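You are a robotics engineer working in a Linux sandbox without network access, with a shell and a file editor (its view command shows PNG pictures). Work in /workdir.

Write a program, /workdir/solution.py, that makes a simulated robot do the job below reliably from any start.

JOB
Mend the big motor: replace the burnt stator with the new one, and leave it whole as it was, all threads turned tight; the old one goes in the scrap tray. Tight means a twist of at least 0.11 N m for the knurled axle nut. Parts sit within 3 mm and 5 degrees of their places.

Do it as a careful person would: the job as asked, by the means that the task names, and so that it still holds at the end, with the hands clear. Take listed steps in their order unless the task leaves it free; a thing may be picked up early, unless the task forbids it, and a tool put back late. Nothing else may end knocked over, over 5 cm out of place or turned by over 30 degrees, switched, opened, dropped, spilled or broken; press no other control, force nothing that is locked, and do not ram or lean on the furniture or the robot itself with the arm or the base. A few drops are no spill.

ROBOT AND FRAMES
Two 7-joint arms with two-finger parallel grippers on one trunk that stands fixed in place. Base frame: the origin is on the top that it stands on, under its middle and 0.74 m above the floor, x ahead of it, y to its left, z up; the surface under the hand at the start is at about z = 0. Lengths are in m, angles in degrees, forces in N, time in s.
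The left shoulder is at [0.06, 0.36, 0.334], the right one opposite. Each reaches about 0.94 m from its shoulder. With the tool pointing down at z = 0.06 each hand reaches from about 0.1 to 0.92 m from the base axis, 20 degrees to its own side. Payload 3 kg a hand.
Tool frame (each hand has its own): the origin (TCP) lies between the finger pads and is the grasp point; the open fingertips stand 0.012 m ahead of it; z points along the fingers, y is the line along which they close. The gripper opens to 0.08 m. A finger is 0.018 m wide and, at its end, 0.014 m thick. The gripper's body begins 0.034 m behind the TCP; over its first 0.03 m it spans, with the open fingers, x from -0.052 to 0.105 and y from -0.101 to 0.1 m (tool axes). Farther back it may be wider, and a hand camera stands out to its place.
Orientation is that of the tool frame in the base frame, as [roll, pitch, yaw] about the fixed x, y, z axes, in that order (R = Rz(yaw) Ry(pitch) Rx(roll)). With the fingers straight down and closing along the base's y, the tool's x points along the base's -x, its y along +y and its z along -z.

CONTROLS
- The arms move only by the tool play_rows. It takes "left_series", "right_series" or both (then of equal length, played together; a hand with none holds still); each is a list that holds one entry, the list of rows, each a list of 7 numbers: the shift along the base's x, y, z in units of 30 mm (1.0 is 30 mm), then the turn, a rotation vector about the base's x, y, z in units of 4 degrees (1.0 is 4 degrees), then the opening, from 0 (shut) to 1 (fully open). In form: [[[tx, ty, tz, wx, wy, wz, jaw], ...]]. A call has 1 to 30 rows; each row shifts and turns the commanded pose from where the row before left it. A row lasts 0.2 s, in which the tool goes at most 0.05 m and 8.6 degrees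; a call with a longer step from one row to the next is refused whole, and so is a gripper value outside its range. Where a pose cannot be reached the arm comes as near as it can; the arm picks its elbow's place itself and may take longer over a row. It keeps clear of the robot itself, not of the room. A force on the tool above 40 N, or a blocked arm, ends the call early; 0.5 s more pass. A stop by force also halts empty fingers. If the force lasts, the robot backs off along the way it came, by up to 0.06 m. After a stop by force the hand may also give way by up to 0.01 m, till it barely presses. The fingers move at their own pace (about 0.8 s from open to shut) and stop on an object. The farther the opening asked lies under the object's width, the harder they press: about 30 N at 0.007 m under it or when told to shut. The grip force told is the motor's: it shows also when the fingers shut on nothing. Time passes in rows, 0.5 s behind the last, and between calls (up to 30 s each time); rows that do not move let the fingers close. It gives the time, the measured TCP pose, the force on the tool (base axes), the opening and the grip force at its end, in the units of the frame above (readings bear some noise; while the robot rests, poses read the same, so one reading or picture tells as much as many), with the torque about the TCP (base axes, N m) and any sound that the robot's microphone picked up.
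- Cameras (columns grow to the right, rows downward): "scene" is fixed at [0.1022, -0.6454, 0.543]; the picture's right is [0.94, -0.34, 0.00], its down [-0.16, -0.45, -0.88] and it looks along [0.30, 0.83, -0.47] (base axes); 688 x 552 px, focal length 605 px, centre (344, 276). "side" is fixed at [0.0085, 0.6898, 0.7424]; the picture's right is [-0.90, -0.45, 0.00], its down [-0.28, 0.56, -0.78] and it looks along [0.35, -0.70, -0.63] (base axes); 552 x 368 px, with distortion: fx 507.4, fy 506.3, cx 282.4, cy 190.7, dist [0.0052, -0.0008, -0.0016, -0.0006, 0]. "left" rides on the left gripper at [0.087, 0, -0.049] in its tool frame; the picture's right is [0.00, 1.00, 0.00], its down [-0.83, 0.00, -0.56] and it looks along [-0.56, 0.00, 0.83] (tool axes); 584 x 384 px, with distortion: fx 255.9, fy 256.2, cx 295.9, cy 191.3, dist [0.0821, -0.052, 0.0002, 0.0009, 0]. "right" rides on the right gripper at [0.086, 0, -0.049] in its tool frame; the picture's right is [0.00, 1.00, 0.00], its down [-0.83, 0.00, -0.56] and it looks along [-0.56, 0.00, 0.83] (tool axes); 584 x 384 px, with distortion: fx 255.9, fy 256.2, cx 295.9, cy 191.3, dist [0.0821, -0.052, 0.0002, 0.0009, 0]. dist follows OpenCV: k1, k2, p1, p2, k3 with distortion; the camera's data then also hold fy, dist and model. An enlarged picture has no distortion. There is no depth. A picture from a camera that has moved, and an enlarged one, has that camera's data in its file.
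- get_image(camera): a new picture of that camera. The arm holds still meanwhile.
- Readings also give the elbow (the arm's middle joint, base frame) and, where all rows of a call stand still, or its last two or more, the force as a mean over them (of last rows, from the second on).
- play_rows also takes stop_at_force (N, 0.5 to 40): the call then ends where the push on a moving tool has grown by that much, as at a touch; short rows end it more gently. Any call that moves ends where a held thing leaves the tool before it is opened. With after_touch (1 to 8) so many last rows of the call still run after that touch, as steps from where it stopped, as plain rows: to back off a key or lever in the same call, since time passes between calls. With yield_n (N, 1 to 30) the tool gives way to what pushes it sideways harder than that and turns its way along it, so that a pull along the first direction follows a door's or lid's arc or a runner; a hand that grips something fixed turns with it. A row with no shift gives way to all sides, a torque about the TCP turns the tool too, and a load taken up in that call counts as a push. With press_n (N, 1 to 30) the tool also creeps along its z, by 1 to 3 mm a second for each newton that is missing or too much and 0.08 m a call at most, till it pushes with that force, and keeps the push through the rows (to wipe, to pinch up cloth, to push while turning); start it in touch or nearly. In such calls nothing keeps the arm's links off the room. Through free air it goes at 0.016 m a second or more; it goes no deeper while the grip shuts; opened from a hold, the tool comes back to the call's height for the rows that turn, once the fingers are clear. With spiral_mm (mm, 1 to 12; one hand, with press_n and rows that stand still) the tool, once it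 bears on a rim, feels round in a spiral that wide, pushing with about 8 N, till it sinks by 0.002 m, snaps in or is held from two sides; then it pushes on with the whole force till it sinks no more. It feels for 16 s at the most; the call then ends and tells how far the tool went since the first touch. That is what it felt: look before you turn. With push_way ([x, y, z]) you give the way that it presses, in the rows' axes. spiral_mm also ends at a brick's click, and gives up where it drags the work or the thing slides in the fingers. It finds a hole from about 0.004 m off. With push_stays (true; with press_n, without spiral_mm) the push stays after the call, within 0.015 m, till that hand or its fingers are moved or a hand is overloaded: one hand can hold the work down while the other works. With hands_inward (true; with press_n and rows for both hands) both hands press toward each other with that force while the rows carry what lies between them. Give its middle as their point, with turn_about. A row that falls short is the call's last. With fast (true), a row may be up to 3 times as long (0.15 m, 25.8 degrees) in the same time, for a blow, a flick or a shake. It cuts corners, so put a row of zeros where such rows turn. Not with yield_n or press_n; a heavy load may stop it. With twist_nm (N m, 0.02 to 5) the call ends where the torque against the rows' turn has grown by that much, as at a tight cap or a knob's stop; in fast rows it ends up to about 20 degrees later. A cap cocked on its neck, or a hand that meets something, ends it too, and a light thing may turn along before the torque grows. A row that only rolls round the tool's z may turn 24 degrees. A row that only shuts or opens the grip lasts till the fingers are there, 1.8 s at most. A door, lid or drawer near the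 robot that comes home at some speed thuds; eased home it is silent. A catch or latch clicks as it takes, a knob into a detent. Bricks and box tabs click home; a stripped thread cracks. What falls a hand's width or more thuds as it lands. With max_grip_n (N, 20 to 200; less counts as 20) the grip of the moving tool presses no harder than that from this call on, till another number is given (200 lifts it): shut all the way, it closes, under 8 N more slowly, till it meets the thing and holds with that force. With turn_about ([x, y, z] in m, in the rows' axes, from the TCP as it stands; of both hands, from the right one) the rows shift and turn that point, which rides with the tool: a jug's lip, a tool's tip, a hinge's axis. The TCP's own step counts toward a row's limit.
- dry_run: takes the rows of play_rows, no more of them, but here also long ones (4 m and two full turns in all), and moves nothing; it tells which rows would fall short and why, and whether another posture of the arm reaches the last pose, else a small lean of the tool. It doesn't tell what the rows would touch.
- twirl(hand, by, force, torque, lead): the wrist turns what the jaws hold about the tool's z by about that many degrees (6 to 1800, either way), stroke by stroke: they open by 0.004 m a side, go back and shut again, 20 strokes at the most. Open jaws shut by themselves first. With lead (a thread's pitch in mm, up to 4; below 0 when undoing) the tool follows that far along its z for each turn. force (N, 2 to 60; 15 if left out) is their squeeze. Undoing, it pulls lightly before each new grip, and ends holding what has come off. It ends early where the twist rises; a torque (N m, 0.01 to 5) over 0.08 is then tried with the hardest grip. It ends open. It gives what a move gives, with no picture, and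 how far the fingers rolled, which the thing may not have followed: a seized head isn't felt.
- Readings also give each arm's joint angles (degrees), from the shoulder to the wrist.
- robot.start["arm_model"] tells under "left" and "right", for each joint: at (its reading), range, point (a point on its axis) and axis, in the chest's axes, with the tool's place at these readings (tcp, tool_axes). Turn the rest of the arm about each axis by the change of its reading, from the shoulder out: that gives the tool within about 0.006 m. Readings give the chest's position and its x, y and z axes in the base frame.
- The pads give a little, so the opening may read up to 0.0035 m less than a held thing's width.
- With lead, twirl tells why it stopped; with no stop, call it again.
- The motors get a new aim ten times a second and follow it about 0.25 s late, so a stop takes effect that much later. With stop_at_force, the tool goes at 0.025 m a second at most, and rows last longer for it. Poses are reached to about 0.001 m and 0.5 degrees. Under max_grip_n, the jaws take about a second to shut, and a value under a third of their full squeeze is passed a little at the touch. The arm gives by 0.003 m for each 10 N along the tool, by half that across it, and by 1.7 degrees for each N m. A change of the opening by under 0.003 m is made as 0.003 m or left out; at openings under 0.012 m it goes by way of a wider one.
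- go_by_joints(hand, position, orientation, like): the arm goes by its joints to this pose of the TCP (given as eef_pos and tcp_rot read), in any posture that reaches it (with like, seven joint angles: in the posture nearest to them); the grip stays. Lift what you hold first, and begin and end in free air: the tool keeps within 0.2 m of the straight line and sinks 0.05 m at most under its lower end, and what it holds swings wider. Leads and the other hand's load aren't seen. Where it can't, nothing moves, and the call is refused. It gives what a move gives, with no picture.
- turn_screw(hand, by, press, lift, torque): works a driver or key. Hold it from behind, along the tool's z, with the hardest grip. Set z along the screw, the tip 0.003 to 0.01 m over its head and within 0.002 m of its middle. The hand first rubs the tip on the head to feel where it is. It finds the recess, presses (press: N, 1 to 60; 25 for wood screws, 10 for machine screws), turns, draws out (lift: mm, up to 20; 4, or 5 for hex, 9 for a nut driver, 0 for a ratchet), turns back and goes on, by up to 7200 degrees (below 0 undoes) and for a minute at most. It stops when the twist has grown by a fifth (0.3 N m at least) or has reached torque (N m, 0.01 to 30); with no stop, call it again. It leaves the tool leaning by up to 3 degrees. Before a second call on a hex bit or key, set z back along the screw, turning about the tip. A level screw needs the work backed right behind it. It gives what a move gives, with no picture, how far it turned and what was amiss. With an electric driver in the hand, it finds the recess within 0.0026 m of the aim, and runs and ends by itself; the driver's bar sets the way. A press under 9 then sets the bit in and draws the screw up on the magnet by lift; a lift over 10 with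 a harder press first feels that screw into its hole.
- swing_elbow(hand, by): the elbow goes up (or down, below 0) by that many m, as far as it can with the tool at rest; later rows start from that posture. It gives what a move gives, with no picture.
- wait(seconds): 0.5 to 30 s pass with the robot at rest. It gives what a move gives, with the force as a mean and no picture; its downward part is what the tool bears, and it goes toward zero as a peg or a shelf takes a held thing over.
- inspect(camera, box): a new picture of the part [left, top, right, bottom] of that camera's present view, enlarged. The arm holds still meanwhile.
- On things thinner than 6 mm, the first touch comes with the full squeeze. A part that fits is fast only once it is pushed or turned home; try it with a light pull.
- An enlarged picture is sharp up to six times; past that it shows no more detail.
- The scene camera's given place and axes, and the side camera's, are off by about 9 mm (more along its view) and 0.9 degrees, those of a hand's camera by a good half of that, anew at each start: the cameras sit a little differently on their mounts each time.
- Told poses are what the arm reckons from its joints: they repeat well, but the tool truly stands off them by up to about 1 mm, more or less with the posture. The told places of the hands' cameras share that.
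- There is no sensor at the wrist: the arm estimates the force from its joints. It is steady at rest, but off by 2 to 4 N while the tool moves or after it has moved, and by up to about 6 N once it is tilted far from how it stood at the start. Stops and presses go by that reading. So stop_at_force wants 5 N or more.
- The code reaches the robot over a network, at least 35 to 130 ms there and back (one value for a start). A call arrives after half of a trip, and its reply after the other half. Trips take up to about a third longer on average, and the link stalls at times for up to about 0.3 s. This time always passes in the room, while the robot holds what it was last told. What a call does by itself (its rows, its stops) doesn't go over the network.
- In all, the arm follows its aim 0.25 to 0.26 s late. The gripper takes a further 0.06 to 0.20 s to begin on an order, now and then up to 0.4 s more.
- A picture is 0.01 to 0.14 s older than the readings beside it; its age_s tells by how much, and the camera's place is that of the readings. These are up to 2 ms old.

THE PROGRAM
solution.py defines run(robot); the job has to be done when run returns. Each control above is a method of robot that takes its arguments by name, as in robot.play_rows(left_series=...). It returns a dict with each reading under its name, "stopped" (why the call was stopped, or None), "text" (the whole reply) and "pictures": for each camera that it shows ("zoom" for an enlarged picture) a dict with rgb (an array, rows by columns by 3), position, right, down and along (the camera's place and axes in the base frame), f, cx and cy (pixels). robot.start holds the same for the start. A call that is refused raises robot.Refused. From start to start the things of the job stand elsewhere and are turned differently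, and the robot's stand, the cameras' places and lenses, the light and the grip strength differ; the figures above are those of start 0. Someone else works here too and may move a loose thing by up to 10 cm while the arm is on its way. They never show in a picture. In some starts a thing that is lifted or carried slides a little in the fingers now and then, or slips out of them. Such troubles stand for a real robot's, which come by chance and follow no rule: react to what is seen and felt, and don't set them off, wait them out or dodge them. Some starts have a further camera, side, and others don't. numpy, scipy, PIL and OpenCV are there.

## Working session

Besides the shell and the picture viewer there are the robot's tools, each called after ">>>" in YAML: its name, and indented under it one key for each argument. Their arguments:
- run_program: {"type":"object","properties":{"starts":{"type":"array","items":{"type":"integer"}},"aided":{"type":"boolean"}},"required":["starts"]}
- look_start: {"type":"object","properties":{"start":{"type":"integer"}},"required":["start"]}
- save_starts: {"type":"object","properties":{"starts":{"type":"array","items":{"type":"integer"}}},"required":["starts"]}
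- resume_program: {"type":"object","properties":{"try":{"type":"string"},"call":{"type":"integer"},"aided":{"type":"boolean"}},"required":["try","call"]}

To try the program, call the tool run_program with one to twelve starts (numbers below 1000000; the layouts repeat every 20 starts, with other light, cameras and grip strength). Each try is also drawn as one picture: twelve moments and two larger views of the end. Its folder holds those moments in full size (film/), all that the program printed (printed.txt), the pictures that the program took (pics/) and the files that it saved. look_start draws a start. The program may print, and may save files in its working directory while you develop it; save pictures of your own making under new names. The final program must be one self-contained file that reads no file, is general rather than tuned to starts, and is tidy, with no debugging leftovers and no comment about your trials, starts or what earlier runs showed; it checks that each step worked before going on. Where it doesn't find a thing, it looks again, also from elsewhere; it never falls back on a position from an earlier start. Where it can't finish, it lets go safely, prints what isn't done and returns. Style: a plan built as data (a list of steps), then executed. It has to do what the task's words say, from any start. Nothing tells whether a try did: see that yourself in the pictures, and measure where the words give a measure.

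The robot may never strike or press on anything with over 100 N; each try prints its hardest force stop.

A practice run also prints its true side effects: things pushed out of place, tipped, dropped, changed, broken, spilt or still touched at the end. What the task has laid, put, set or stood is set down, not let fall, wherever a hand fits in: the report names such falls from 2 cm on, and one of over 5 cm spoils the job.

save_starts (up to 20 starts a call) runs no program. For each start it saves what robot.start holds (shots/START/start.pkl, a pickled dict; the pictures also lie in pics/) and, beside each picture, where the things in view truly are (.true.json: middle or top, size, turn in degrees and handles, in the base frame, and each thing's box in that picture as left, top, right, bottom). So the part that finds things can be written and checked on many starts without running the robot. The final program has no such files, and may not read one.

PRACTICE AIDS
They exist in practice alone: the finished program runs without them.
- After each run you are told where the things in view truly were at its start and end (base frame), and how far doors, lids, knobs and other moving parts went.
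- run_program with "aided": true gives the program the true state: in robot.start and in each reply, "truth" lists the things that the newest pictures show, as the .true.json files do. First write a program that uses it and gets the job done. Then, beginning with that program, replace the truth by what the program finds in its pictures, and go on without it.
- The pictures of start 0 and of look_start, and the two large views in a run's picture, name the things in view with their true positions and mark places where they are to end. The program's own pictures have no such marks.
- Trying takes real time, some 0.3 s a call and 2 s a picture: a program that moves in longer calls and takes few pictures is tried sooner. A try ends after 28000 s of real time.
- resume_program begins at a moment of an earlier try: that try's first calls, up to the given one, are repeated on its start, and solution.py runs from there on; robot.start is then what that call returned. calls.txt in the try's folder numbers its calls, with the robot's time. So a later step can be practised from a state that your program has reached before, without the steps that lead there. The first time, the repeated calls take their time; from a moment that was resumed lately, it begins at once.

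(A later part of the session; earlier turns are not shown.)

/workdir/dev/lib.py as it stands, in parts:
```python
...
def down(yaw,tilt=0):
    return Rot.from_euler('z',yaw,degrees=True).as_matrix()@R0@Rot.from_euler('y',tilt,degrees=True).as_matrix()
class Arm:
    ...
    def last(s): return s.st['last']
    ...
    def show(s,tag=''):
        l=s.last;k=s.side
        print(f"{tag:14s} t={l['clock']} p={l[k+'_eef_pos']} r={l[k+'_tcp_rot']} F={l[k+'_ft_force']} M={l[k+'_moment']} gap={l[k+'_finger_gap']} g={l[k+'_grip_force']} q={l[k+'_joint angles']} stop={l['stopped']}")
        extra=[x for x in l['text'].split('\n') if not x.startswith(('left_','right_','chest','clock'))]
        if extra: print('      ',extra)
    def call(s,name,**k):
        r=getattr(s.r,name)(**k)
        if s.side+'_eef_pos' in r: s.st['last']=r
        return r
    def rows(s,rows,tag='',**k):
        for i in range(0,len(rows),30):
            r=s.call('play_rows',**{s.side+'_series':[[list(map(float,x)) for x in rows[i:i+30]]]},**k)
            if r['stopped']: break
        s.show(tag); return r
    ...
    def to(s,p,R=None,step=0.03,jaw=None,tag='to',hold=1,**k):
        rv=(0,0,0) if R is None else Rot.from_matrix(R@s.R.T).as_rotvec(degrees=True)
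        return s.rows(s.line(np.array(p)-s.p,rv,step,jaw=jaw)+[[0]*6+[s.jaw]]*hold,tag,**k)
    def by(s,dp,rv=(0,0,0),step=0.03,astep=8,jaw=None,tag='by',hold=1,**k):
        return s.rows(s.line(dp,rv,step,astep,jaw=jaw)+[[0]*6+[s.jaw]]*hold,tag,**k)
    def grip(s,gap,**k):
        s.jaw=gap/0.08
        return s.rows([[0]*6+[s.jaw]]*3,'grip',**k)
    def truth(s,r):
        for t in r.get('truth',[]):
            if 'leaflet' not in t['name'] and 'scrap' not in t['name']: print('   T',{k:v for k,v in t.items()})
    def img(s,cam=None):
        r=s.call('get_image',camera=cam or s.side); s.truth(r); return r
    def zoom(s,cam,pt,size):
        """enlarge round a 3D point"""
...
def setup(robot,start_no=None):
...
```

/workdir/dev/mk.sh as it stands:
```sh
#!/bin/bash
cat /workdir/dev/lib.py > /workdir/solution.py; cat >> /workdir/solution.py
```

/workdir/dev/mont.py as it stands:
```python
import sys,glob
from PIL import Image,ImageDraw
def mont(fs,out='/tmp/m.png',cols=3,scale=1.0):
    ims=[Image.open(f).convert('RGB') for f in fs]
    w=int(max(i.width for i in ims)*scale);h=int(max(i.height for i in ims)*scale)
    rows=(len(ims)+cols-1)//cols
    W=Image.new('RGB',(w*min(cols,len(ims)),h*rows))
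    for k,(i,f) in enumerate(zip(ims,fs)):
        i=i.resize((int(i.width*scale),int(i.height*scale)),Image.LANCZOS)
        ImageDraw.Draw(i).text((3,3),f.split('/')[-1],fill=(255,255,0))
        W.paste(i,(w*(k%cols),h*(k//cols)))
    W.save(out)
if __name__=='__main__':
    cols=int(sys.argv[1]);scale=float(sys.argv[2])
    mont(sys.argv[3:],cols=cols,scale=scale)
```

```bash
cd /workdir; grep -v "   T " runs/003_start7/printed.txt | head -24; ls runs/003_start7/pics; python3 dev/mont.py 3 1 $(ls runs/003_start7/pics/*.png | grep -v 000_)
```

```text
to             t=3.2 p=[0.29, -0.0496, 0.3299] r=[-179.8, 0.0, -89.9] F=[3.0, 0.0, 1.0] M=[0.0, 0.3, 0.02] gap=0.08 g=0.1 q=[43.9, -28.8, 9.0, 147.5, 4.8, 61.0, -40.6] stop=None
       ["right joints allow a turn about the tool's z of: [200.0, -220.0]"]
to             t=5.5 p=[0.2913, 0.078, 0.1804] r=[179.8, 0.1, -90.1] F=[0.2, -0.7, -0.3] M=[0.06, 0.05, 0.04] gap=0.08 g=0.1 q=[45.2, 4.9, 16.8, 137.8, -2.1, 37.5, -26.3] stop=None
       ["right joints allow a turn about the tool's z of: [140.0, -180.0]"]
to             t=9.6 p=[0.2905, 0.0771, 0.1063] r=[179.9, 0.1, -90.1] F=[0.8, -1.5, 1.4] M=[0.12, 0.0, 0.19] gap=0.08 g=0.0 q=[46.2, 15.2, 15.0, 138.5, -8.2, 27.0, -22.0] stop=None
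       ["right joints allow a turn about the tool's z of: [150.0, -220.0]"]
grip           t=11.4 p=[0.2905, 0.0771, 0.1064] r=[179.9, 0.1, -90.1] F=[0.4, -1.5, 1.4] M=[0.12, 0.0, 0.18] gap=0.0374 g=35.9 q=[46.1, 15.2, 15.0, 138.5, -8.2, 27.0, -22.0] stop=None
       ["right joints allow a turn about the tool's z of: [150.0, -220.0]"]
by             t=12.8 p=[0.2903, 0.0768, 0.1071] r=[179.8, 0.1, -90.1] F=[0.0, -0.9, -4.4] M=[0.1, -0.06, 0.16] gap=0.0374 g=36.2 q=[46.1, 15.0, 15.1, 138.6, -8.1, 27.1, -22.0] stop=None
       ["right joints allow a turn about the tool's z of: [150.0, -220.0]"]
by             t=14.0 p=[0.2903, 0.0769, 0.1103] r=[179.9, 0.1, -90.1] F=[0.9, -1.3, -0.5] M=[0.16, 0.05, 0.01] gap=0.0374 g=35.8 q=[46.0, 14.6, 15.2, 138.6, -7.8, 27.5, -22.2] stop=None
       ["right joints allow a turn about the tool's z of: [150.0, -220.0]", 'heard: pop']
by             t=15.2 p=[0.2905, 0.0768, 0.112] r=[179.9, 0.1, -90.1] F=[1.4, -0.9, -0.8] M=[0.09, 0.1, -0.01] gap=0.0374 g=36.1 q=[45.9, 14.3, 15.3, 138.6, -7.7, 27.7, -22.3] stop=None
       ["right joints allow a turn about the tool's z of: [150.0, -220.0]"]
by             t=16.5 p=[0.2905, 0.0771, 0.1138] r=[179.9, 0.1, -90.1] F=[0.5, 0.2, -0.7] M=[0.02, 0.0, -0.02] gap=0.0374 g=36.1 q=[45.9, 14.0, 15.4, 138.6, -7.5, 27.9, -22.4] stop=None
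       ["right joints allow a turn about the tool's z of: [150.0, -220.0]"]
by             t=17.7 p=[0.2904, 0.0769, 0.116] r=[179.9, 0.1, -90.1] F=[1.3, 0.2, -1.4] M=[0.0, 0.16, -0.05] gap=0.0374 g=35.6 q=[45.8, 13.7, 15.5, 138.7, -7.3, 28.3, -22.6] stop=None
       ["right joints allow a turn about the tool's z of: [150.0, -220.0]"]
by             t=19.5 p=[0.2901, 0.0768, 0.166] r=[179.9, 0.1, -90.1] F=[1.3, 1.1, -2.4] M=[-0.02, 0.18, 0.02] gap=0.0374 g=35.6 q=[44.5, 6.6, 17.4, 138.5, -3.1, 35.2, -25.6] stop=None
       ["right joints allow a turn about the tool's z of: [140.0, -220.0]"]
000_left.json
000_left.png
000_right.json
000_right.png
000_scene.json
000_scene.png
000_side.json
000_side.png
002_right.json
002_right.png
005_right.json
005_right.png
006_zoom.json
006_zoom.png
008_right.json
008_right.png
011_right.json
011_right.png
019_right.json
019_right.png
020_zoom.json
020_zoom.png
021_zoom.json
021_zoom.png
```

View /tmp/m.png

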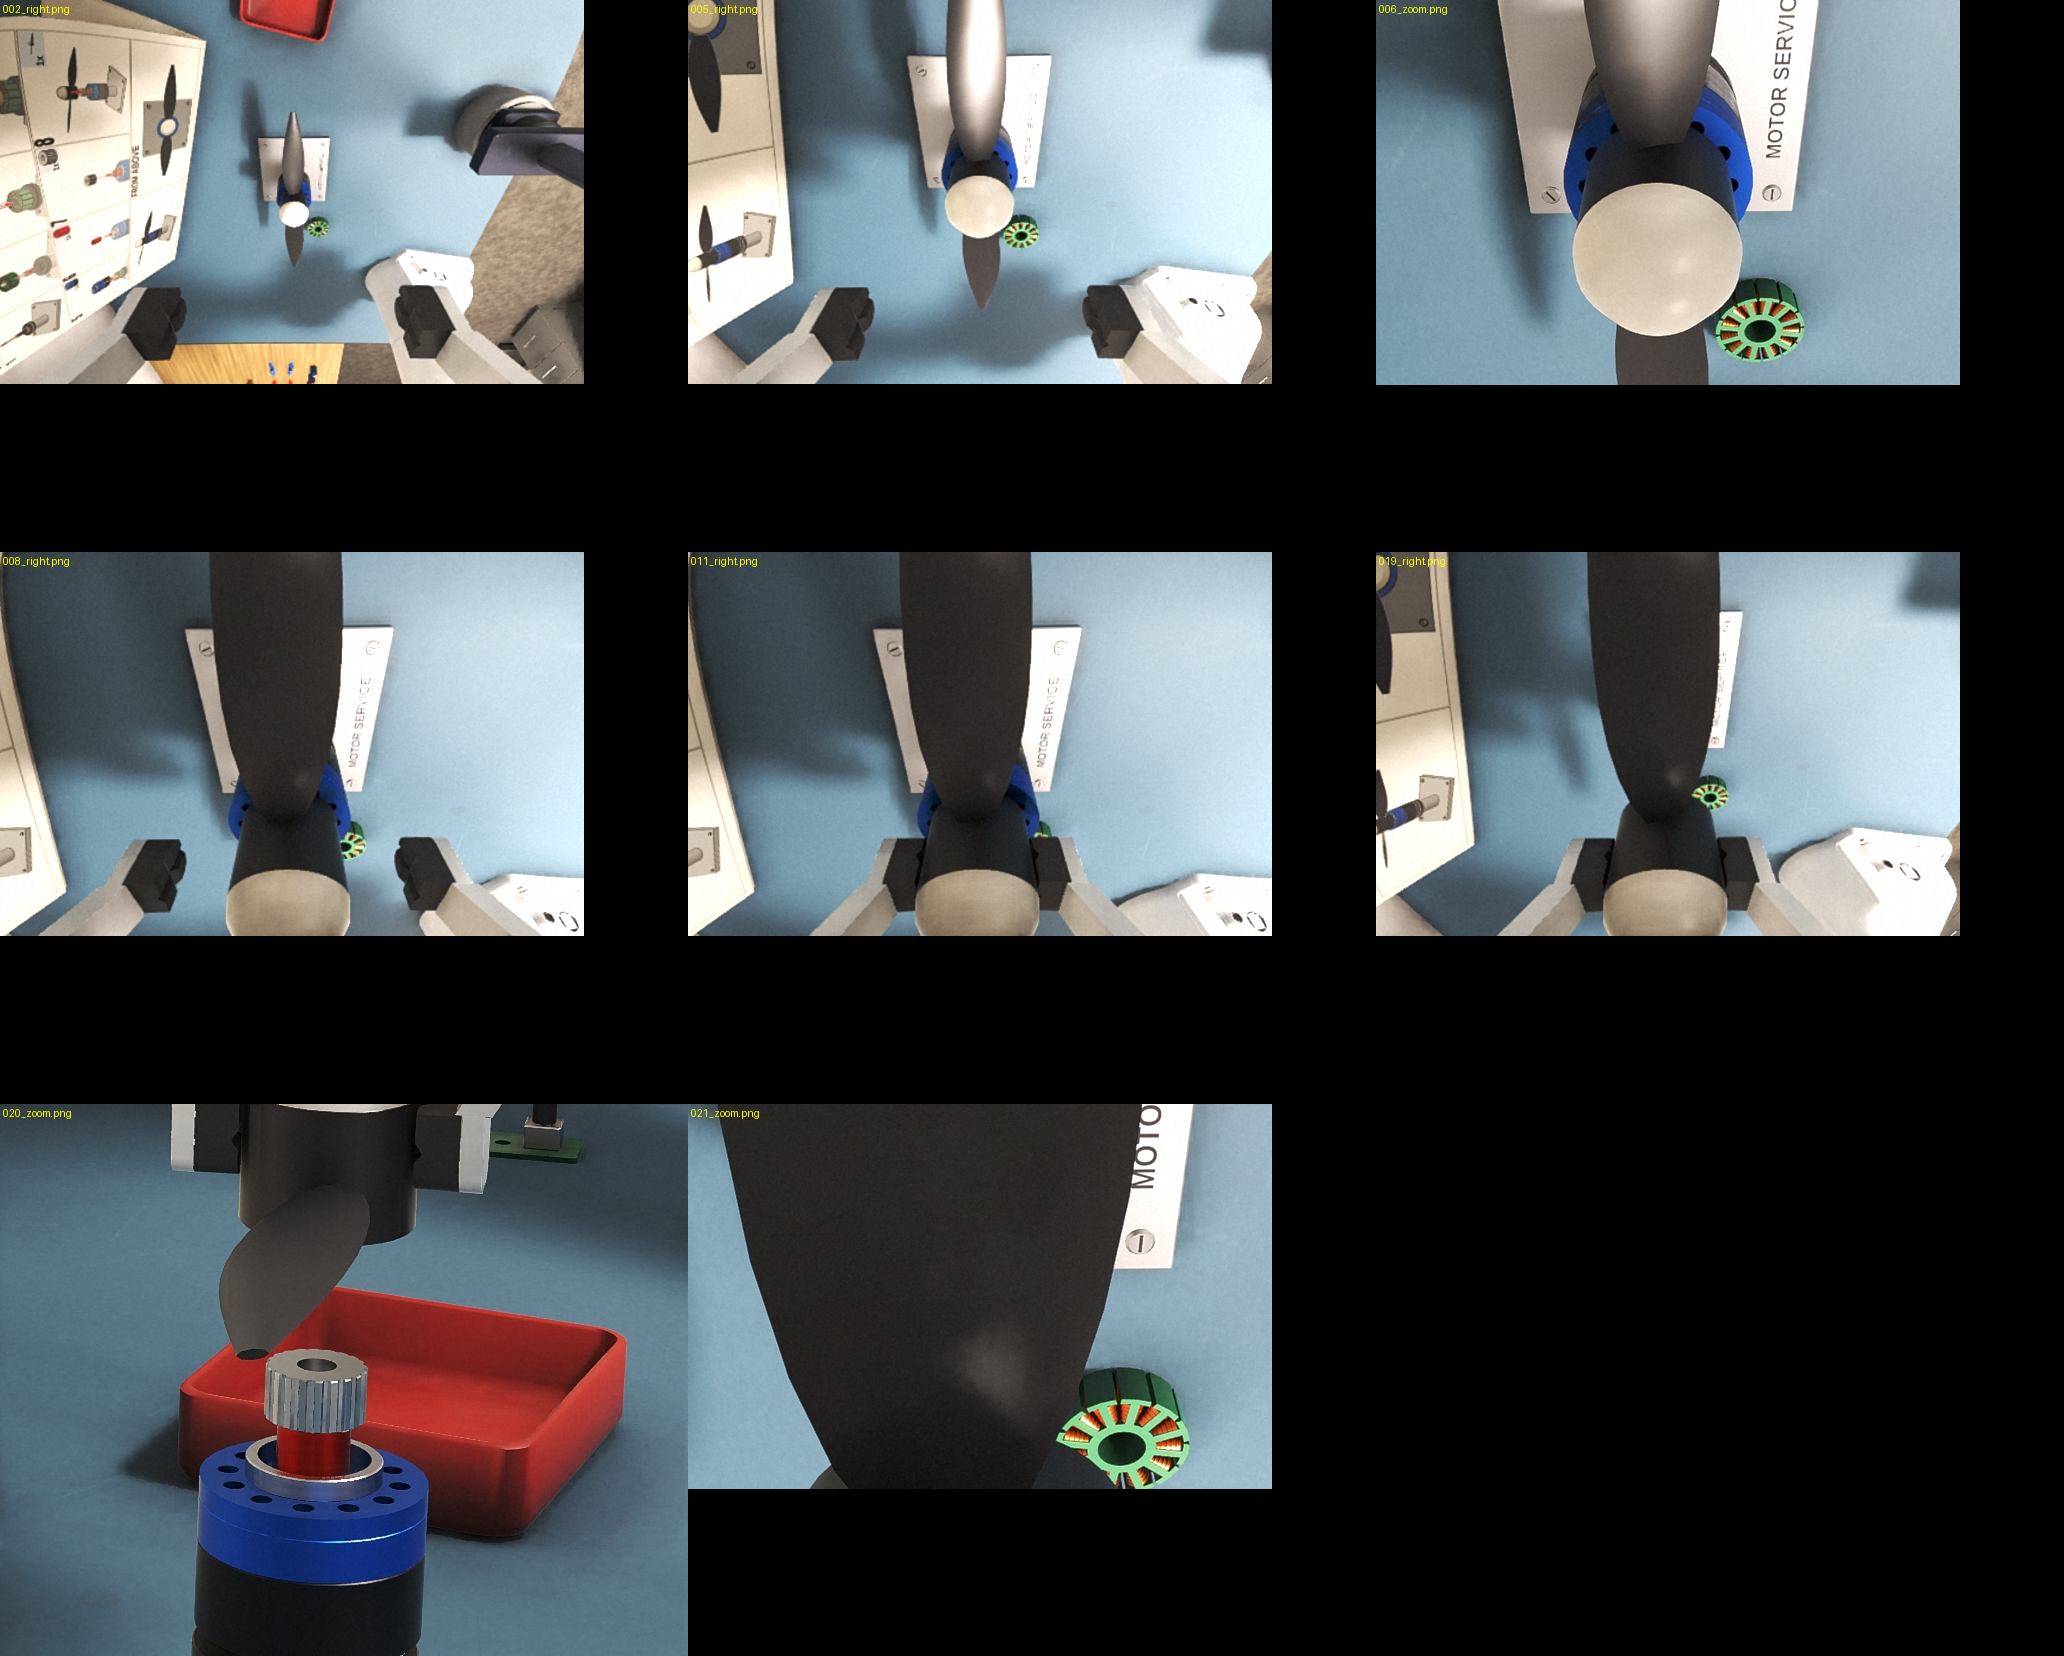

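```bash
cd /workdir; cat runs/003_start7/calls.txt | tail -5; dev/mk.sh <<'E'
def run(robot):
    L,R=setup(robot,7)
    R.jaw=0
    print(list(robot.start['pictures']))
    M=np.array([0.291,0.0775,0])
    r=R.to([0.37,0.30,0.166],down(90))
    print(list(r['pictures']))
    R.to([0.37,0.30,0.03],down(90))
    R.by([0,0,-0.015],step=0.002,stop_at_force=6)
    R.grip(0.06)
    R.by([0,0,0.15])
    R.img()
    R.to(M+[0,0,0.16],down(90),jaw=0.5)
    R.img()
    R.zoom('right',M+[0,0,0.10],0.06)
    R.zoom('right',R.p+[0,0,-0.002],0.05)
    R.zoom('scene',R.p+[0,0,-0.002],0.07)
    R.to(M+[0,0,0.1115],down(90),step=0.01)
    R.to(M+[0,0,0.1115],down(90),step=0.01)
    R.zoom('right',M+[0,0,0.10],0.06)
    R.zoom('scene',M+[0,0,0.10],0.06)
    for k in range(1):
        R.call('twirl',hand='right',by=-720,force=30,lead=-1.0); R.show('twirl')
        R.zoom('scene',M+[0,0,0.10],0.06)
E
```

```text
14 17.7 s play_rows
15 19.5 s play_rows
16 19.7 s get_image
17 19.8 s inspect
18 19.9 s inspect
```

>>> resume_program:
  try: "003_start7"
  call: 18
  aided: true

```text
start 7: the program ran to its end; ended at 96 s after 17 calls; force stops 0; side effects: none; picture: runs/004_start7/film.png
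truly, at the start (base frame, m): new stator middle [0.246, 0.199, 0.007], turned -68.0 degrees; motor bell middle [0.291, 0.078, 0.07], turned -90.0 degrees; large black propeller middle [0.291, 0.077, 0.108], turned -90.0 degrees; lift scrap top [0.291, -0.17, 0.004], turned 78.0 degrees; motor leaflet middle [0.561, 0.057, 0.133], turned -110.0 degrees; scrap tray middle [0.291, -0.17, 0.014], turned 78.0 degrees
truly, at the end (base frame, m): new stator middle [0.246, 0.199, 0.007], turned -68.0 degrees; motor bell middle [0.291, 0.077, 0.07], turned -90.0 degrees; red spacer middle [0.291, 0.077, 0.092], turned -90.0 degrees; knurled axle nut middle [0.291, 0.078, 0.107], turned -103.0 degrees; large black propeller middle [0.371, 0.301, 0.024], turned -89.0 degrees; lift scrap top [0.291, -0.17, 0.004], turned 78.0 degrees; motor leaflet middle [0.561, 0.057, 0.133], turned -110.0 degrees; scrap tray middle [0.291, -0.17, 0.014], turned 78.0 degrees
op_z': [0.085, 0.099]}
   T {'name': 'knurled axle nut', 'centre': [0.291, 0.077, 0.105], 'size': [0.022, 0.022, 0.012], 'yaw': -90.0, 'tilt': 0, 'foot_top_z': [0.099, 0.111]}
   T {'name': 'large black propeller', 'centre': [0.371, 0.301, 0.024], 'size': [0.254, 0.038, 0.047], 'yaw': -89.0, 'tilt': 0, 'foot_top_z': [0.0, 0.047]}
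   T {'name': 'burnt stator', 'centre': [0.291, 0.078, 0.056], 'size': [0.041, 0.041, 0.014], 'yaw': -90.0, 'tilt': 0, 'foot_top_z': [0.049, 0.063]}
   T {'name': 'new stator', 'centre': [0.246, 0.199, 0.007], 'size': [0.041, 0.041, 0.014], 'yaw': -68.0, 'tilt': 0, 'foot_top_z': [0.0, 0.014]}
   T {'name': 'motor bell', 'centre': [0.291, 0.077, 0.07], 'size': [0.05, 0.05, 0.04], 'yaw': -90.0, 'tilt': 0, 'foot_top_z': [0.05, 0.09]}
   T {'name': 'red spacer', 'centre': [0.291, 0.077, 0.092], 'size': [0.016, 0.016, 0.014], 'yaw': -90.0, 'tilt': 0, 'foot_top_z': [0.085, 0.099]}
   T {'name': 'knurled axle nut', 'centre': [0.291, 0.077, 0.105], 'size': [0.022, 0.022, 0.012], 'yaw': -90.0, 'tilt': 0, 'foot_top_z': [0.099, 0.111]}
   T {'name': 'large black propeller', 'centre': [0.371, 0.301, 0.024], 'size': [0.254, 0.038, 0.047], 'yaw': -89.0, 'tilt': 0, 'foot_top_z': [0.0, 0.047]}
   T {'name': 'burnt stator', 'centre': [0.291, 0.078, 0.056], 'size': [0.041, 0.041, 0.014], 'yaw': -90.0, 'tilt': 0, 'foot_top_z': [0.049, 0.063]}
twirl          t=95.3 p=[0.2906, 0.0772, 0.1154] r=[-179.9, 0.1, 89.7] F=[1.1, -1.6, -2.0] M=[0.18, 0.01, -0.01] gap=0.0339 g=0.2 q=[2.0, 25.9, 56.8, 136.2, -39.1, 35.5, -180.2] stop=None
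       ['fingers rolled: -720.0', 'strokes: 6']
   T {'name': 'new stator', 'centre': [0.246, 0.199, 0.007], 'size': [0.041, 0.041, 0.014], 'yaw': -68.0, 'tilt': 0, 'foot_top_z': [0.0, 0.014]}
   T {'name': 'motor bell', 'centre': [0.291, 0.077, 0.07], 'size': [0.05, 0.05, 0.04], 'yaw': -90.0, 'tilt': 0, 'foot_top_z': [0.05, 0.09]}
   T {'name': 'red spacer', 'centre': [0.291, 0.077, 0.092], 'size': [0.016, 0.016, 0.014], 'yaw': -90.0, 'tilt': 0, 'foot_top_z': [0.085, 0.099]}
   T {'name': 'knurled axle nut', 'centre': [0.291, 0.078, 0.107], 'size': [0.022, 0.022, 0.012], 'yaw': -103.0, 'tilt': 0, 'foot_top_z': [0.101, 0.113]}
   T {'name': 'large black propeller', 'centre': [0.371, 0.301, 0.024], 'size': [0.254, 0.038, 0.047], 'yaw': -89.0, 'tilt': 0, 'foot_top_z': [0.0, 0.047]}
   T {'name': 'burnt stator', 'centre': [0.291, 0.078, 0.056], 'size': [0.041, 0.041, 0.014], 'yaw': -90.0, 'tilt': 0, 'foot_top_z': [0.049, 0.063]}
```

```bash
cd /workdir; grep -v "   T " runs/004_start7/printed.txt | grep -v "joints allow"; ls runs/004_start7/pics; python3 dev/mont.py 3 1 $(ls runs/004_start7/pics/*.png | tail -8)
```

```text
['zoom']
to             t=22.4 p=[0.3702, 0.3001, 0.1659] r=[-179.8, 0.0, -90.1] F=[-0.5, -0.8, -1.3] M=[-0.05, -0.12, -0.02] gap=0.0374 g=36.2 q=[54.8, 43.2, 13.4, 80.4, -11.1, 57.6, -19.3] stop=None
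[]
to             t=24.2 p=[0.3707, 0.3006, 0.0301] r=[-179.9, -0.2, -89.5] F=[1.3, 0.9, 1.1] M=[-0.08, 0.18, 0.03] gap=0.0374 g=35.9 q=[55.9, 56.7, 11.7, 77.6, -13.5, 47.3, -18.7] stop=None
by             t=26.1 p=[0.3706, 0.3003, 0.0216] r=[-180.0, -0.2, -89.5] F=[0.8, 0.3, 2.1] M=[0.01, 0.34, 0.08] gap=0.0374 g=35.9 q=[56.0, 57.7, 11.6, 77.1, -13.7, 46.7, -18.7] stop=stopped in row 7 (right hand): the force on the tool changed by as much as was asked; the commanded pose now lies on the row's line, as far along as the tool got
grip           t=27.7 p=[0.3706, 0.3003, 0.0215] r=[-180.0, -0.2, -89.5] F=[0.8, 0.7, 1.4] M=[0.0, 0.34, 0.07] gap=0.0595 g=0.0 q=[56.0, 57.7, 11.6, 77.1, -13.7, 46.7, -18.7] stop=None
by             t=29.6 p=[0.3703, 0.3005, 0.1715] r=[-180.0, -0.2, -89.5] F=[-0.3, -0.6, -0.6] M=[0.0, -0.05, -0.09] gap=0.0595 g=0.2 q=[54.2, 43.1, 14.4, 79.7, -11.6, 58.7, -19.6] stop=None
to             t=32.1 p=[0.2915, 0.0767, 0.1605] r=[180.0, 0.1, -90.1] F=[0.4, 0.7, 0.1] M=[-0.02, 0.17, -0.03] gap=0.0394 g=0.0 q=[43.2, 7.5, 18.5, 138.4, -4.1, 34.5, -25.0] stop=None
to             t=34.5 p=[0.2909, 0.078, 0.1116] r=[180.0, 0.0, -90.0] F=[2.1, 0.9, 1.0] M=[-0.02, 0.28, -0.03] gap=0.0394 g=0.0 q=[44.3, 14.7, 16.9, 138.3, -9.0, 27.9, -21.4] stop=None
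to             t=35.5 p=[0.2909, 0.078, 0.1117] r=[180.0, 0.0, -90.0] F=[2.1, 0.9, 1.1] M=[-0.03, 0.28, -0.03] gap=0.0394 g=0.0 q=[44.2, 14.6, 16.9, 138.3, -9.0, 27.9, -21.4] stop=None
twirl          t=95.3 p=[0.2906, 0.0772, 0.1154] r=[-179.9, 0.1, 89.7] F=[1.1, -1.6, -2.0] M=[0.18, 0.01, -0.01] gap=0.0339 g=0.2 q=[2.0, 25.9, 56.8, 136.2, -39.1, 35.5, -180.2] stop=None
       ['fingers rolled: -720.0', 'strokes: 6']
022_zoom.json
022_zoom.png
030_right.json
030_right.png
032_right.json
032_right.png
033_zoom.json
033_zoom.png
034_zoom.json
034_zoom.png
035_zoom.json
035_zoom.png
039_zoom.json
039_zoom.png
040_zoom.json
040_zoom.png
043_zoom.json
043_zoom.png
```

View /tmp/m.png

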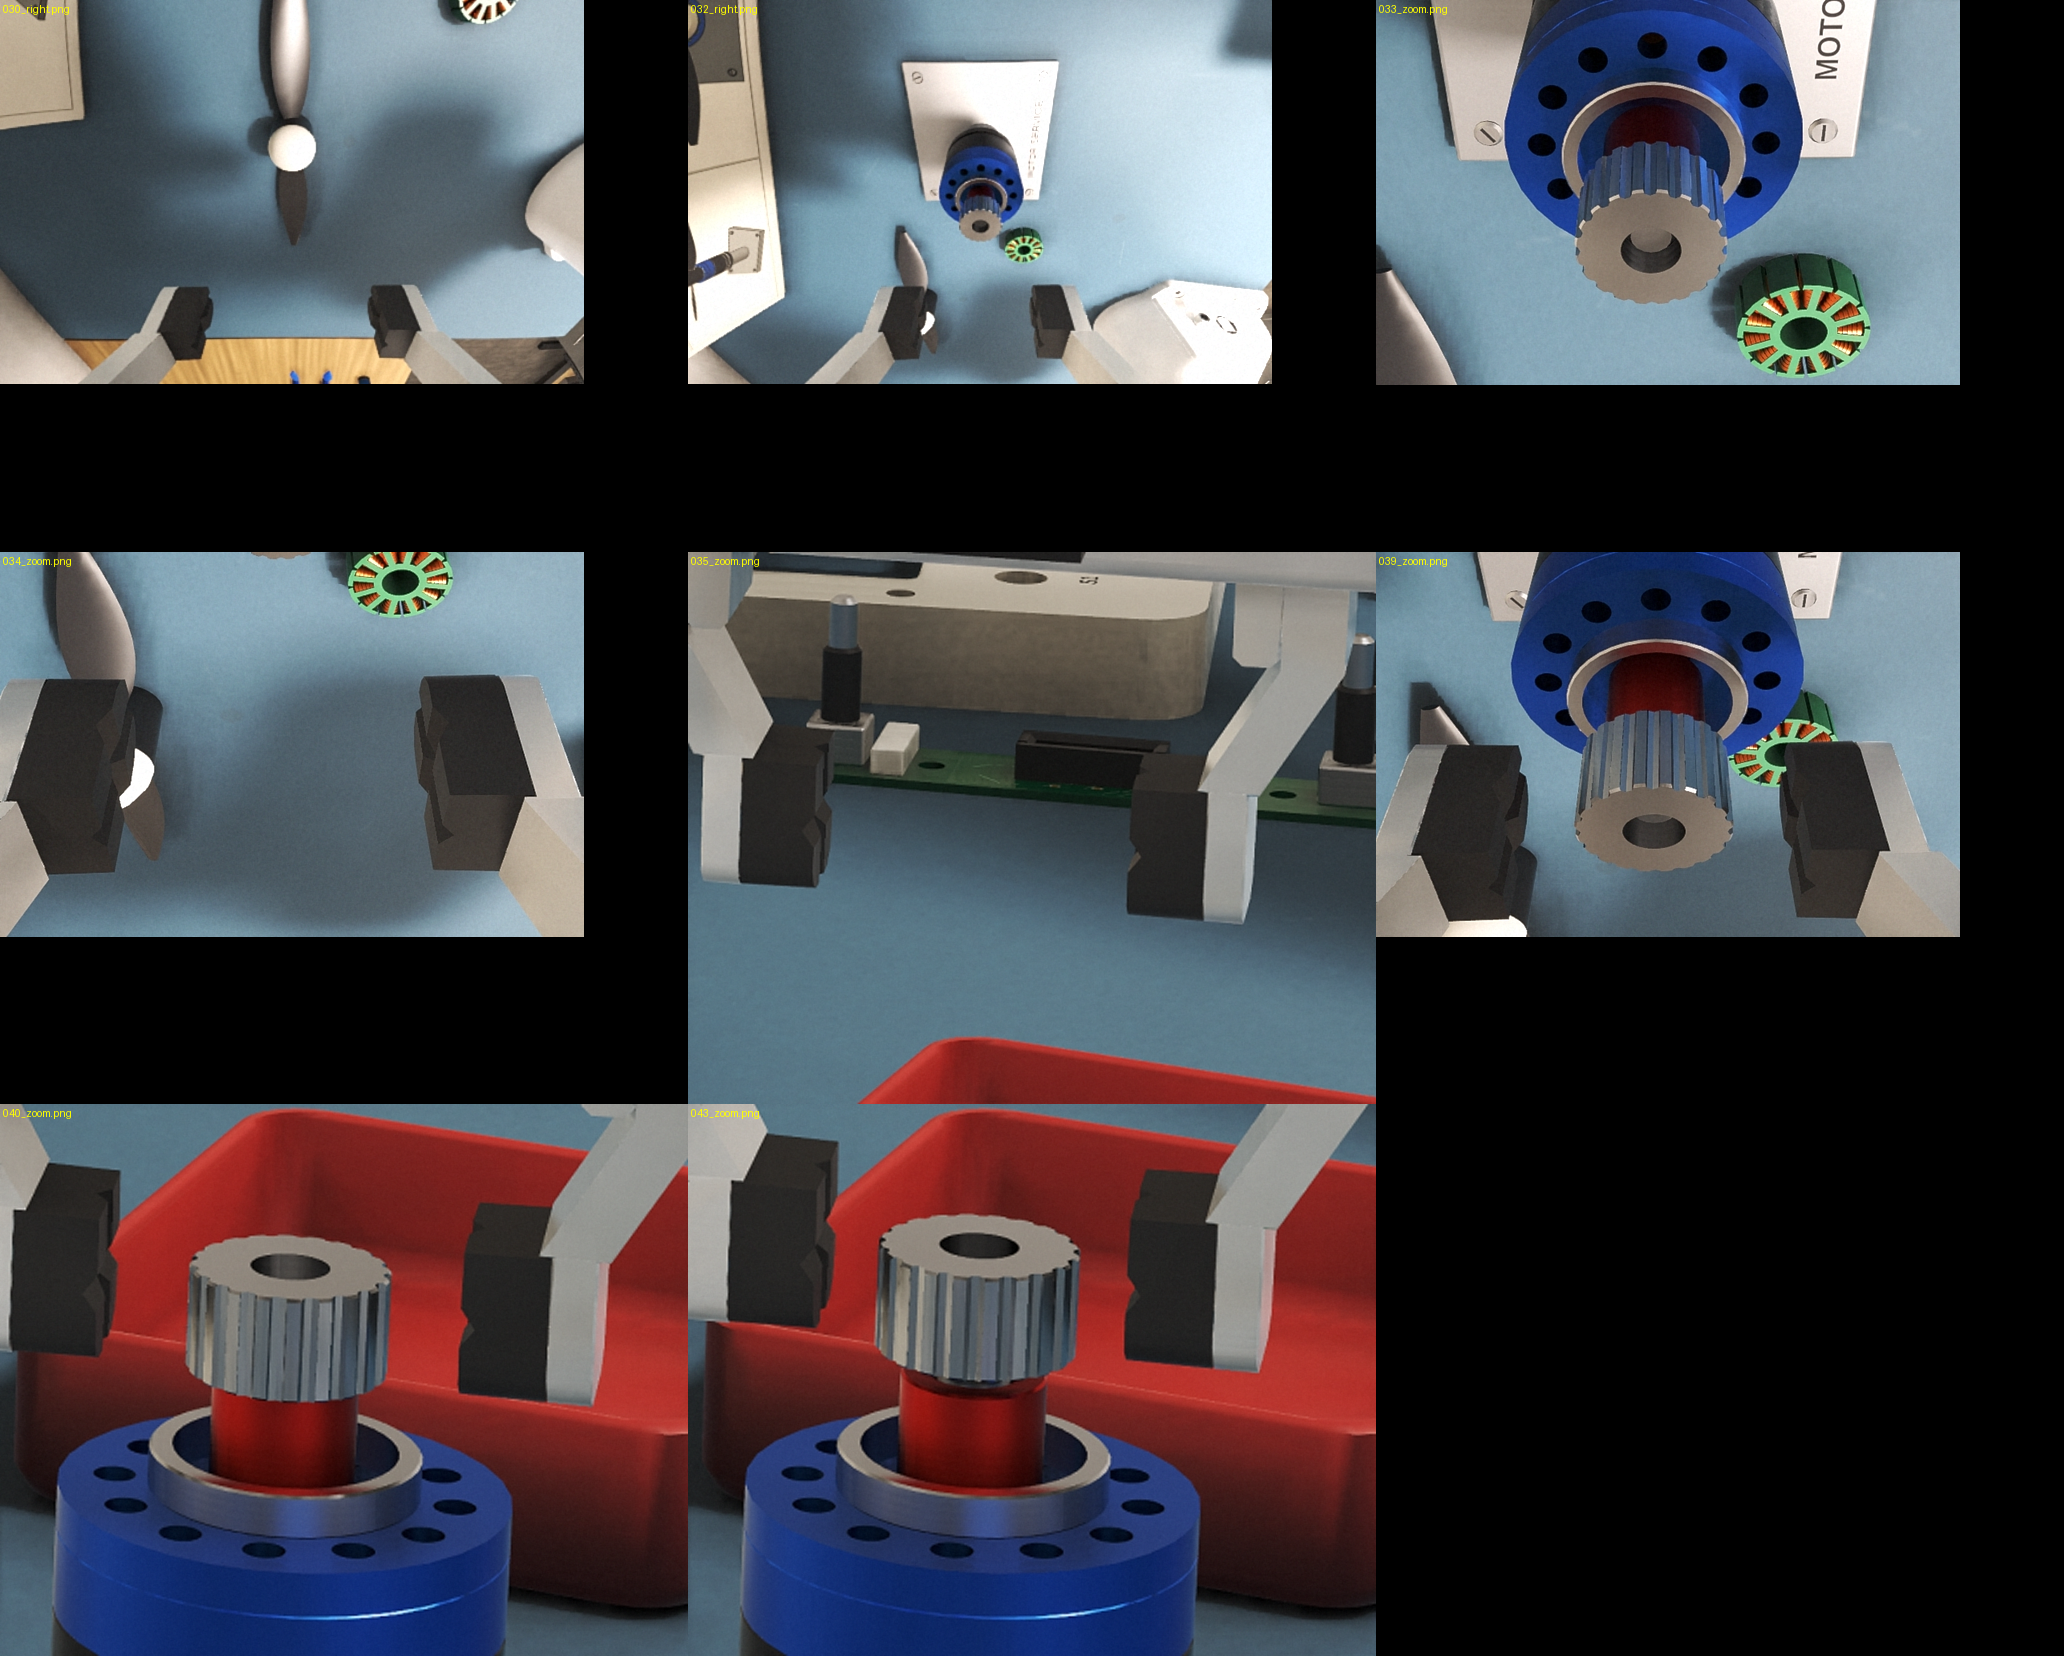

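```bash
cd /workdir; tail -3 runs/004_start7/calls.txt; python3 - <<'E'
import re
s=open('dev/lib.py').read()
s=s.replace("""            if 'leaflet' not in t['name'] and 'scrap' not in t['name']: print('   T',{k:v for k,v in t.items()})""",
"""            key=(t['name'],str(t.get('centre')),t.get('yaw'),t.get('tilt'))
            s.st.setdefault('T',{})[t['name']]=t
            if key not in s.st.setdefault('seen',set()) and 'leaflet' not in t['name'] and 'scrap' not in t['name']: print('   T',t['name'],t['centre'],t['size'],t['yaw'],t['tilt'],t['foot_top_z'])
            s.st['seen'].add(key)""")
s=s.replace("if not x.startswith(('left_','right_','chest','clock'))]","if not x.startswith(('left_','right_','chest','clock')) and 'joints allow' not in x]")
open('dev/lib.py','w').write(s)
E
dev/mk.sh <<'E'
def run(robot):
    L,R=setup(robot,7)
    M=np.array([0.291,0.0775,0])
    R.rows([[0]*6+[0.4]])
    R.to(M+[0,0,0.1135],step=0.01)
    R.call('twirl',hand='right',by=-1800,force=30,lead=-1.0); R.show('twirl')
    R.zoom('scene',M+[0,0,0.11],0.06)
E
```

```text
33 35.8 s inspect
34 95.3 s twirl
35 95.5 s inspect
```

>>> resume_program:
  try: "004_start7"
  call: 34
  aided: true

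```text
start 7: the program ran to its end; ended at 170 s after 4 calls; force stops 0; side effects: none; picture: runs/005_start7/film.png
truly, at the start (base frame, m): new stator middle [0.246, 0.199, 0.007], turned -68.0 degrees; motor bell middle [0.291, 0.078, 0.07], turned -90.0 degrees; large black propeller middle [0.291, 0.077, 0.108], turned -90.0 degrees; lift scrap top [0.291, -0.17, 0.004], turned 78.0 degrees; motor leaflet middle [0.561, 0.057, 0.133], turned -110.0 degrees; scrap tray middle [0.291, -0.17, 0.014], turned 78.0 degrees
truly, at the end (base frame, m): new stator middle [0.246, 0.199, 0.007], turned -68.0 degrees; motor bell middle [0.291, 0.077, 0.07], turned -90.0 degrees; red spacer middle [0.291, 0.077, 0.092], turned -90.0 degrees; knurled axle nut middle [0.291, 0.077, 0.111], turned 97.0 degrees; large black propeller middle [0.371, 0.301, 0.024], turned -89.0 degrees; lift scrap top [0.291, -0.17, 0.004], turned 78.0 degrees; motor leaflet middle [0.561, 0.057, 0.133], turned -110.0 degrees; scrap tray middle [0.291, -0.17, 0.014], turned 78.0 degrees
               t=96.6 p=[0.2908, 0.0773, 0.1154] r=[-179.9, 0.1, 89.7] F=[1.1, -1.6, -2.0] M=[0.18, 0.01, -0.01] gap=0.031 g=0.0 q=[2.0, 25.9, 56.8, 136.2, -39.1, 35.5, -180.2] stop=None
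to             t=97.7 p=[0.2906, 0.0774, 0.1132] r=[-179.9, 0.1, 89.7] F=[1.4, -1.2, -0.1] M=[0.06, 0.06, 0.11] gap=0.0339 g=0.0 q=[2.4, 26.2, 56.4, 136.2, -39.5, 35.3, -179.9] stop=None
twirl          t=169.9 p=[0.2906, 0.0773, 0.118] r=[179.7, -0.5, 110.1] F=[0.4, -1.7, -0.7] M=[0.08, 0.09, 0.04] gap=0.033 g=0.1 q=[-6.2, 32.7, 64.9, 135.6, -49.2, 39.8, -194.1] stop=None
       ['fingers rolled: -920.0', 'strokes: 6']
   T new stator [0.246, 0.199, 0.007] [0.041, 0.041, 0.014] -68.0 0 [0.0, 0.014]
   T motor bell [0.291, 0.077, 0.07] [0.05, 0.05, 0.04] -90.0 0 [0.05, 0.09]
   T red spacer [0.291, 0.077, 0.092] [0.016, 0.016, 0.014] -90.0 0 [0.085, 0.099]
   T knurled axle nut [0.291, 0.077, 0.111] [0.022, 0.022, 0.012] 97.0 0 [0.105, 0.117]
   T large black propeller [0.371, 0.301, 0.024] [0.254, 0.038, 0.047] -89.0 0 [0.0, 0.047]
```

```bash
cd /workdir; tail -3 runs/005_start7/calls.txt; dev/mk.sh <<'E'
def run(robot):
    L,R=setup(robot,7)
    M=np.array([0.291,0.0775,0])
    R.call('twirl',hand='right',by=-720,force=30,lead=-1.25); R.show('twirl')
    print(R.last['text'])
    R.zoom('scene',M+[0,0,0.11],0.06)
    R.jaw=0
    R.by([0,0,0.03])
    R.zoom('scene',M+[0,0,0.11],0.06)
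    R.zoom('right',M+[0,0,0.10],0.05)
E
```

```text
36 97.7 s play_rows
37 169.9 s twirl
38 170.1 s inspect
```

>>> resume_program:
  try: "005_start7"
  call: 37
  aided: true

```text
start 7: the program ran to its end; ended at 216 s after 5 calls; force stops 0; side effects: none; picture: runs/006_start7/film.png
truly, at the start (base frame, m): new stator middle [0.246, 0.199, 0.007], turned -68.0 degrees; motor bell middle [0.291, 0.078, 0.07], turned -90.0 degrees; large black propeller middle [0.291, 0.077, 0.108], turned -90.0 degrees; lift scrap top [0.291, -0.17, 0.004], turned 78.0 degrees; motor leaflet middle [0.561, 0.057, 0.133], turned -110.0 degrees; scrap tray middle [0.291, -0.17, 0.014], turned 78.0 degrees
truly, at the end (base frame, m): new stator middle [0.246, 0.199, 0.007], turned -68.0 degrees; brass collar middle [0.291, 0.078, 0.067], turned -90.0 degrees; motor bell middle [0.291, 0.077, 0.07], turned -90.0 degrees; red spacer middle [0.291, 0.077, 0.092], turned -90.0 degrees; knurled axle nut middle [0.291, 0.077, 0.112], turned -81.0 degrees; large black propeller middle [0.371, 0.301, 0.024], turned -89.0 degrees; burnt stator middle [0.291, 0.078, 0.056], turned -90.0 degrees; lift scrap top [0.291, -0.17, 0.004], turned 78.0 degrees; motor leaflet middle [0.561, 0.057, 0.133], turned -110.0 degrees; scrap tray middle [0.291, -0.17, 0.014], turned 78.0 degrees
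twirl          t=214.4 p=[0.2907, 0.0783, 0.1254] r=[179.8, -0.8, 110.1] F=[0.5, -0.1, -1.2] M=[0.04, 0.1, -0.1] gap=0.0208 g=27.1 q=[-8.8, 33.8, 67.8, 135.4, -49.9, 41.5, -193.7] stop=it has come off its thread and is still held
       ['fingers rolled: -540.0', 'strokes: 4', 'stopped: it has come off its thread and is still held']
clock: 214.4
left_eef_pos: [0.5811, 0.3483, 0.3845]
left_tcp_rot: [-180.0, 0.0, 180.0]
left_ft_force: [1.1, 0.6, 0.3]
left_moment: [-0.09, 0.21, 0.0]
left_finger_gap: 0.08
left_grip_force: 0.1
left_joint angles: [0.4, -6.5, 0.8, 118.3, 0.1, 68.2, 1.2]
left_elbow: [0.1058, 0.3579, 0.6571]
right_eef_pos: [0.2907, 0.0783, 0.1254]
right_tcp_rot: [179.8, -0.8, 110.1]
right_ft_force: [0.5, -0.1, -1.2]
right_moment: [0.04, 0.1, -0.1]
right_finger_gap: 0.0208
right_grip_force: 27.1
right_joint angles: [-8.8, 33.8, 67.8, 135.4, -49.9, 41.5, -193.7]
right_elbow: [0.2708, -0.3148, 0.5791]
chest position: [0.0001, 0.0001, 0.334]
chest axes: [[1.0, 0.0, 0.0], [0.0, 1.0, 0.0], [0.0, 0.0, 1.0]]
fingers rolled: -540.0
strokes: 4
stopped: it has come off its thread and is still held
   T new stator [0.246, 0.199, 0.007] [0.041, 0.041, 0.014] -68.0 0 [0.0, 0.014]
   T motor bell [0.291, 0.077, 0.07] [0.05, 0.05, 0.04] -90.0 0 [0.05, 0.09]
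   T red spacer [0.291, 0.077, 0.092] [0.016, 0.016, 0.014] -90.0 0 [0.085, 0.099]
   T knurled axle nut [0.291, 0.078, 0.117] [0.022, 0.022, 0.012] -84.0 0 [0.111, 0.123]
   T large black propeller [0.371, 0.301, 0.024] [0.254, 0.038, 0.047] -89.0 0 [0.0, 0.047]
by             t=216.1 p=[0.2909, 0.0778, 0.1557] r=[179.8, -0.8, 110.1] F=[1.2, -0.9, -3.3] M=[0.11, 0.14, -0.08] gap=0.0054 g=0.0 q=[-14.3, 31.5, 74.7, 135.8, -45.4, 44.2, -196.5] stop=stopped in row 2 (right hand): the held thing left the tool; the commanded pose is now the measured one
       ['stopped in row 2 (right hand): the held thing left the tool; the commanded pose is now the measured one']
   T knurled axle nut [0.291, 0.077, 0.112] [0.022, 0.022, 0.012] -81.0 0 [0.106, 0.118]
   T brass collar [0.291, 0.078, 0.067] [0.02, 0.02, 0.008] -90.0 0 [0.063, 0.071]
   T burnt stator [0.291, 0.078, 0.056] [0.041, 0.041, 0.014] -90.0 0 [0.049, 0.063]
```

```bash
cd /workdir; tail -6 runs/006_start7/calls.txt; python3 dev/mont.py 3 1 $(ls runs/006_start7/pics/*.png | tail -3)
```

```text
37 169.9 s twirl
38 214.4 s twirl
39 214.6 s inspect
40 216.1 s play_rows
41 216.2 s inspect
42 216.3 s inspect
```

View /tmp/m.png

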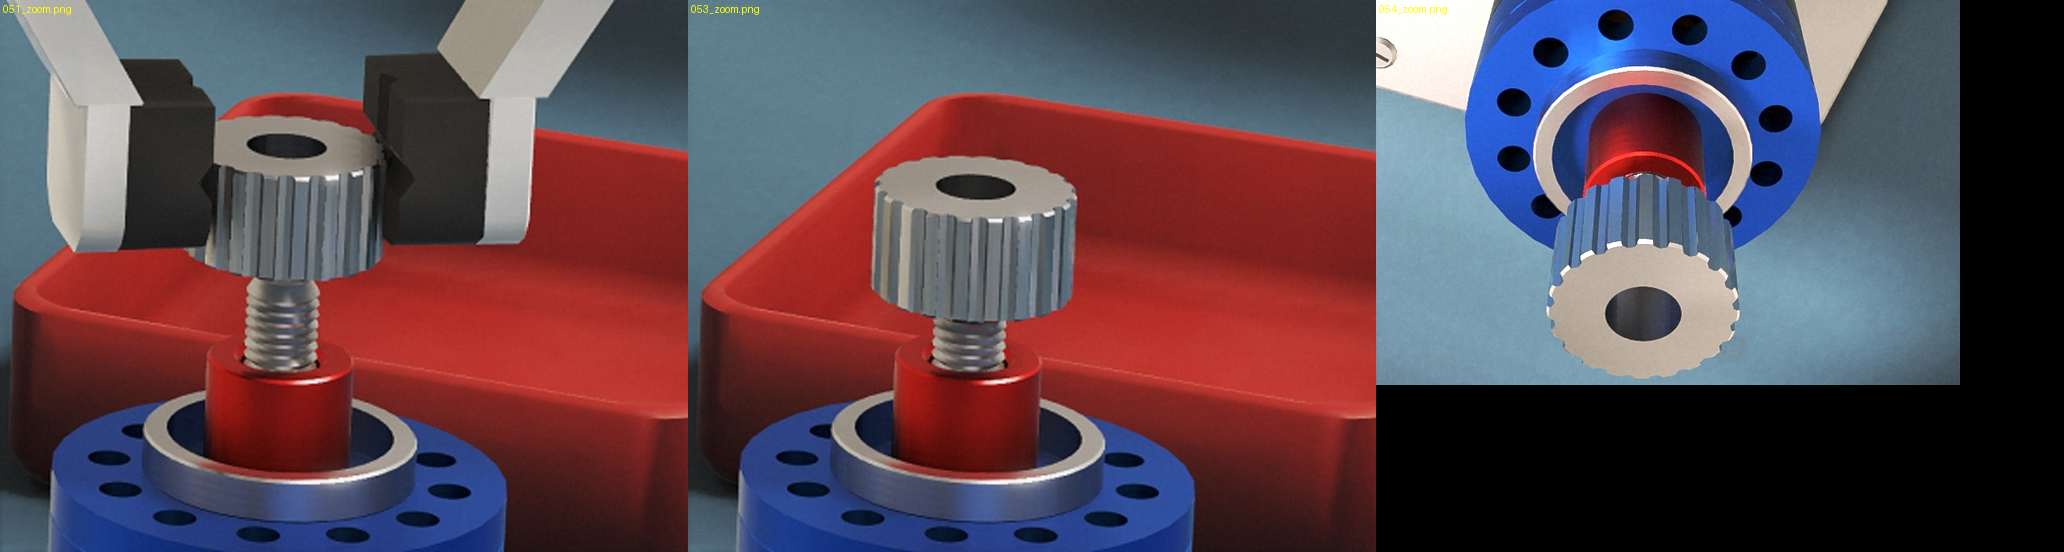

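```bash
cd /workdir; dev/mk.sh <<'E'
def run(robot):
    L,R=setup(robot,7)
    M=np.array([0.291,0.0775,0])
    R.jaw=0
    R.rows([[0]*7])
    R.zoom('scene',M+[0,0,0.11],0.06)
    R.rows([[0]*7]*4)
    R.by([0,0,0.03])
    R.zoom('scene',M+[0,0,0.13],0.06)
E
```

```text
(no output)
```

>>> resume_program:
  try: "006_start7"
  call: 38
  aided: true

```text
start 7: the program ran to its end; ended at 218 s after 5 calls; force stops 0; side effects: lift nut is still touched; picture: runs/007_start7/film.png
truly, at the start (base frame, m): new stator middle [0.246, 0.199, 0.007], turned -68.0 degrees; motor bell middle [0.291, 0.078, 0.07], turned -90.0 degrees; large black propeller middle [0.291, 0.077, 0.108], turned -90.0 degrees; lift scrap top [0.291, -0.17, 0.004], turned 78.0 degrees; motor leaflet middle [0.561, 0.057, 0.133], turned -110.0 degrees; scrap tray middle [0.291, -0.17, 0.014], turned 78.0 degrees
truly, at the end (base frame, m): new stator middle [0.246, 0.199, 0.007], turned -68.0 degrees; motor bell middle [0.291, 0.077, 0.07], turned -90.0 degrees; red spacer middle [0.291, 0.077, 0.092], turned -90.0 degrees; knurled axle nut middle [0.291, 0.078, 0.147], turned -84.0 degrees; large black propeller middle [0.371, 0.301, 0.024], turned -89.0 degrees; lift scrap top [0.291, -0.17, 0.004], turned 78.0 degrees; motor leaflet middle [0.561, 0.057, 0.133], turned -110.0 degrees; scrap tray middle [0.291, -0.17, 0.014], turned 78.0 degrees
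               t=215.3 p=[0.2907, 0.0784, 0.1253] r=[179.8, -0.8, 110.1] F=[0.5, -0.1, -1.1] M=[0.05, 0.08, -0.1] gap=0.0208 g=35.4 q=[-8.7, 33.8, 67.8, 135.4, -49.9, 41.5, -193.7] stop=None
   T new stator [0.246, 0.199, 0.007] [0.041, 0.041, 0.014] -68.0 0 [0.0, 0.014]
   T motor bell [0.291, 0.077, 0.07] [0.05, 0.05, 0.04] -90.0 0 [0.05, 0.09]
   T red spacer [0.291, 0.077, 0.092] [0.016, 0.016, 0.014] -90.0 0 [0.085, 0.099]
   T knurled axle nut [0.291, 0.078, 0.117] [0.022, 0.022, 0.012] -84.0 0 [0.111, 0.123]
   T large black propeller [0.371, 0.301, 0.024] [0.254, 0.038, 0.047] -89.0 0 [0.0, 0.047]
               t=216.9 p=[0.2907, 0.0783, 0.1253] r=[179.8, -0.8, 110.1] F=[0.5, -0.1, -1.1] M=[0.03, 0.08, -0.11] gap=0.0208 g=35.5 q=[-8.7, 33.8, 67.8, 135.4, -49.9, 41.5, -193.7] stop=None
by             t=217.9 p=[0.2906, 0.0782, 0.1555] r=[179.8, -0.8, 110.1] F=[0.0, 1.2, -1.7] M=[-0.06, 0.03, -0.02] gap=0.0208 g=34.9 q=[-14.2, 31.5, 74.7, 135.8, -45.5, 44.2, -196.5] stop=None
   T knurled axle nut [0.291, 0.078, 0.147] [0.022, 0.022, 0.012] -84.0 0 [0.141, 0.153]
```

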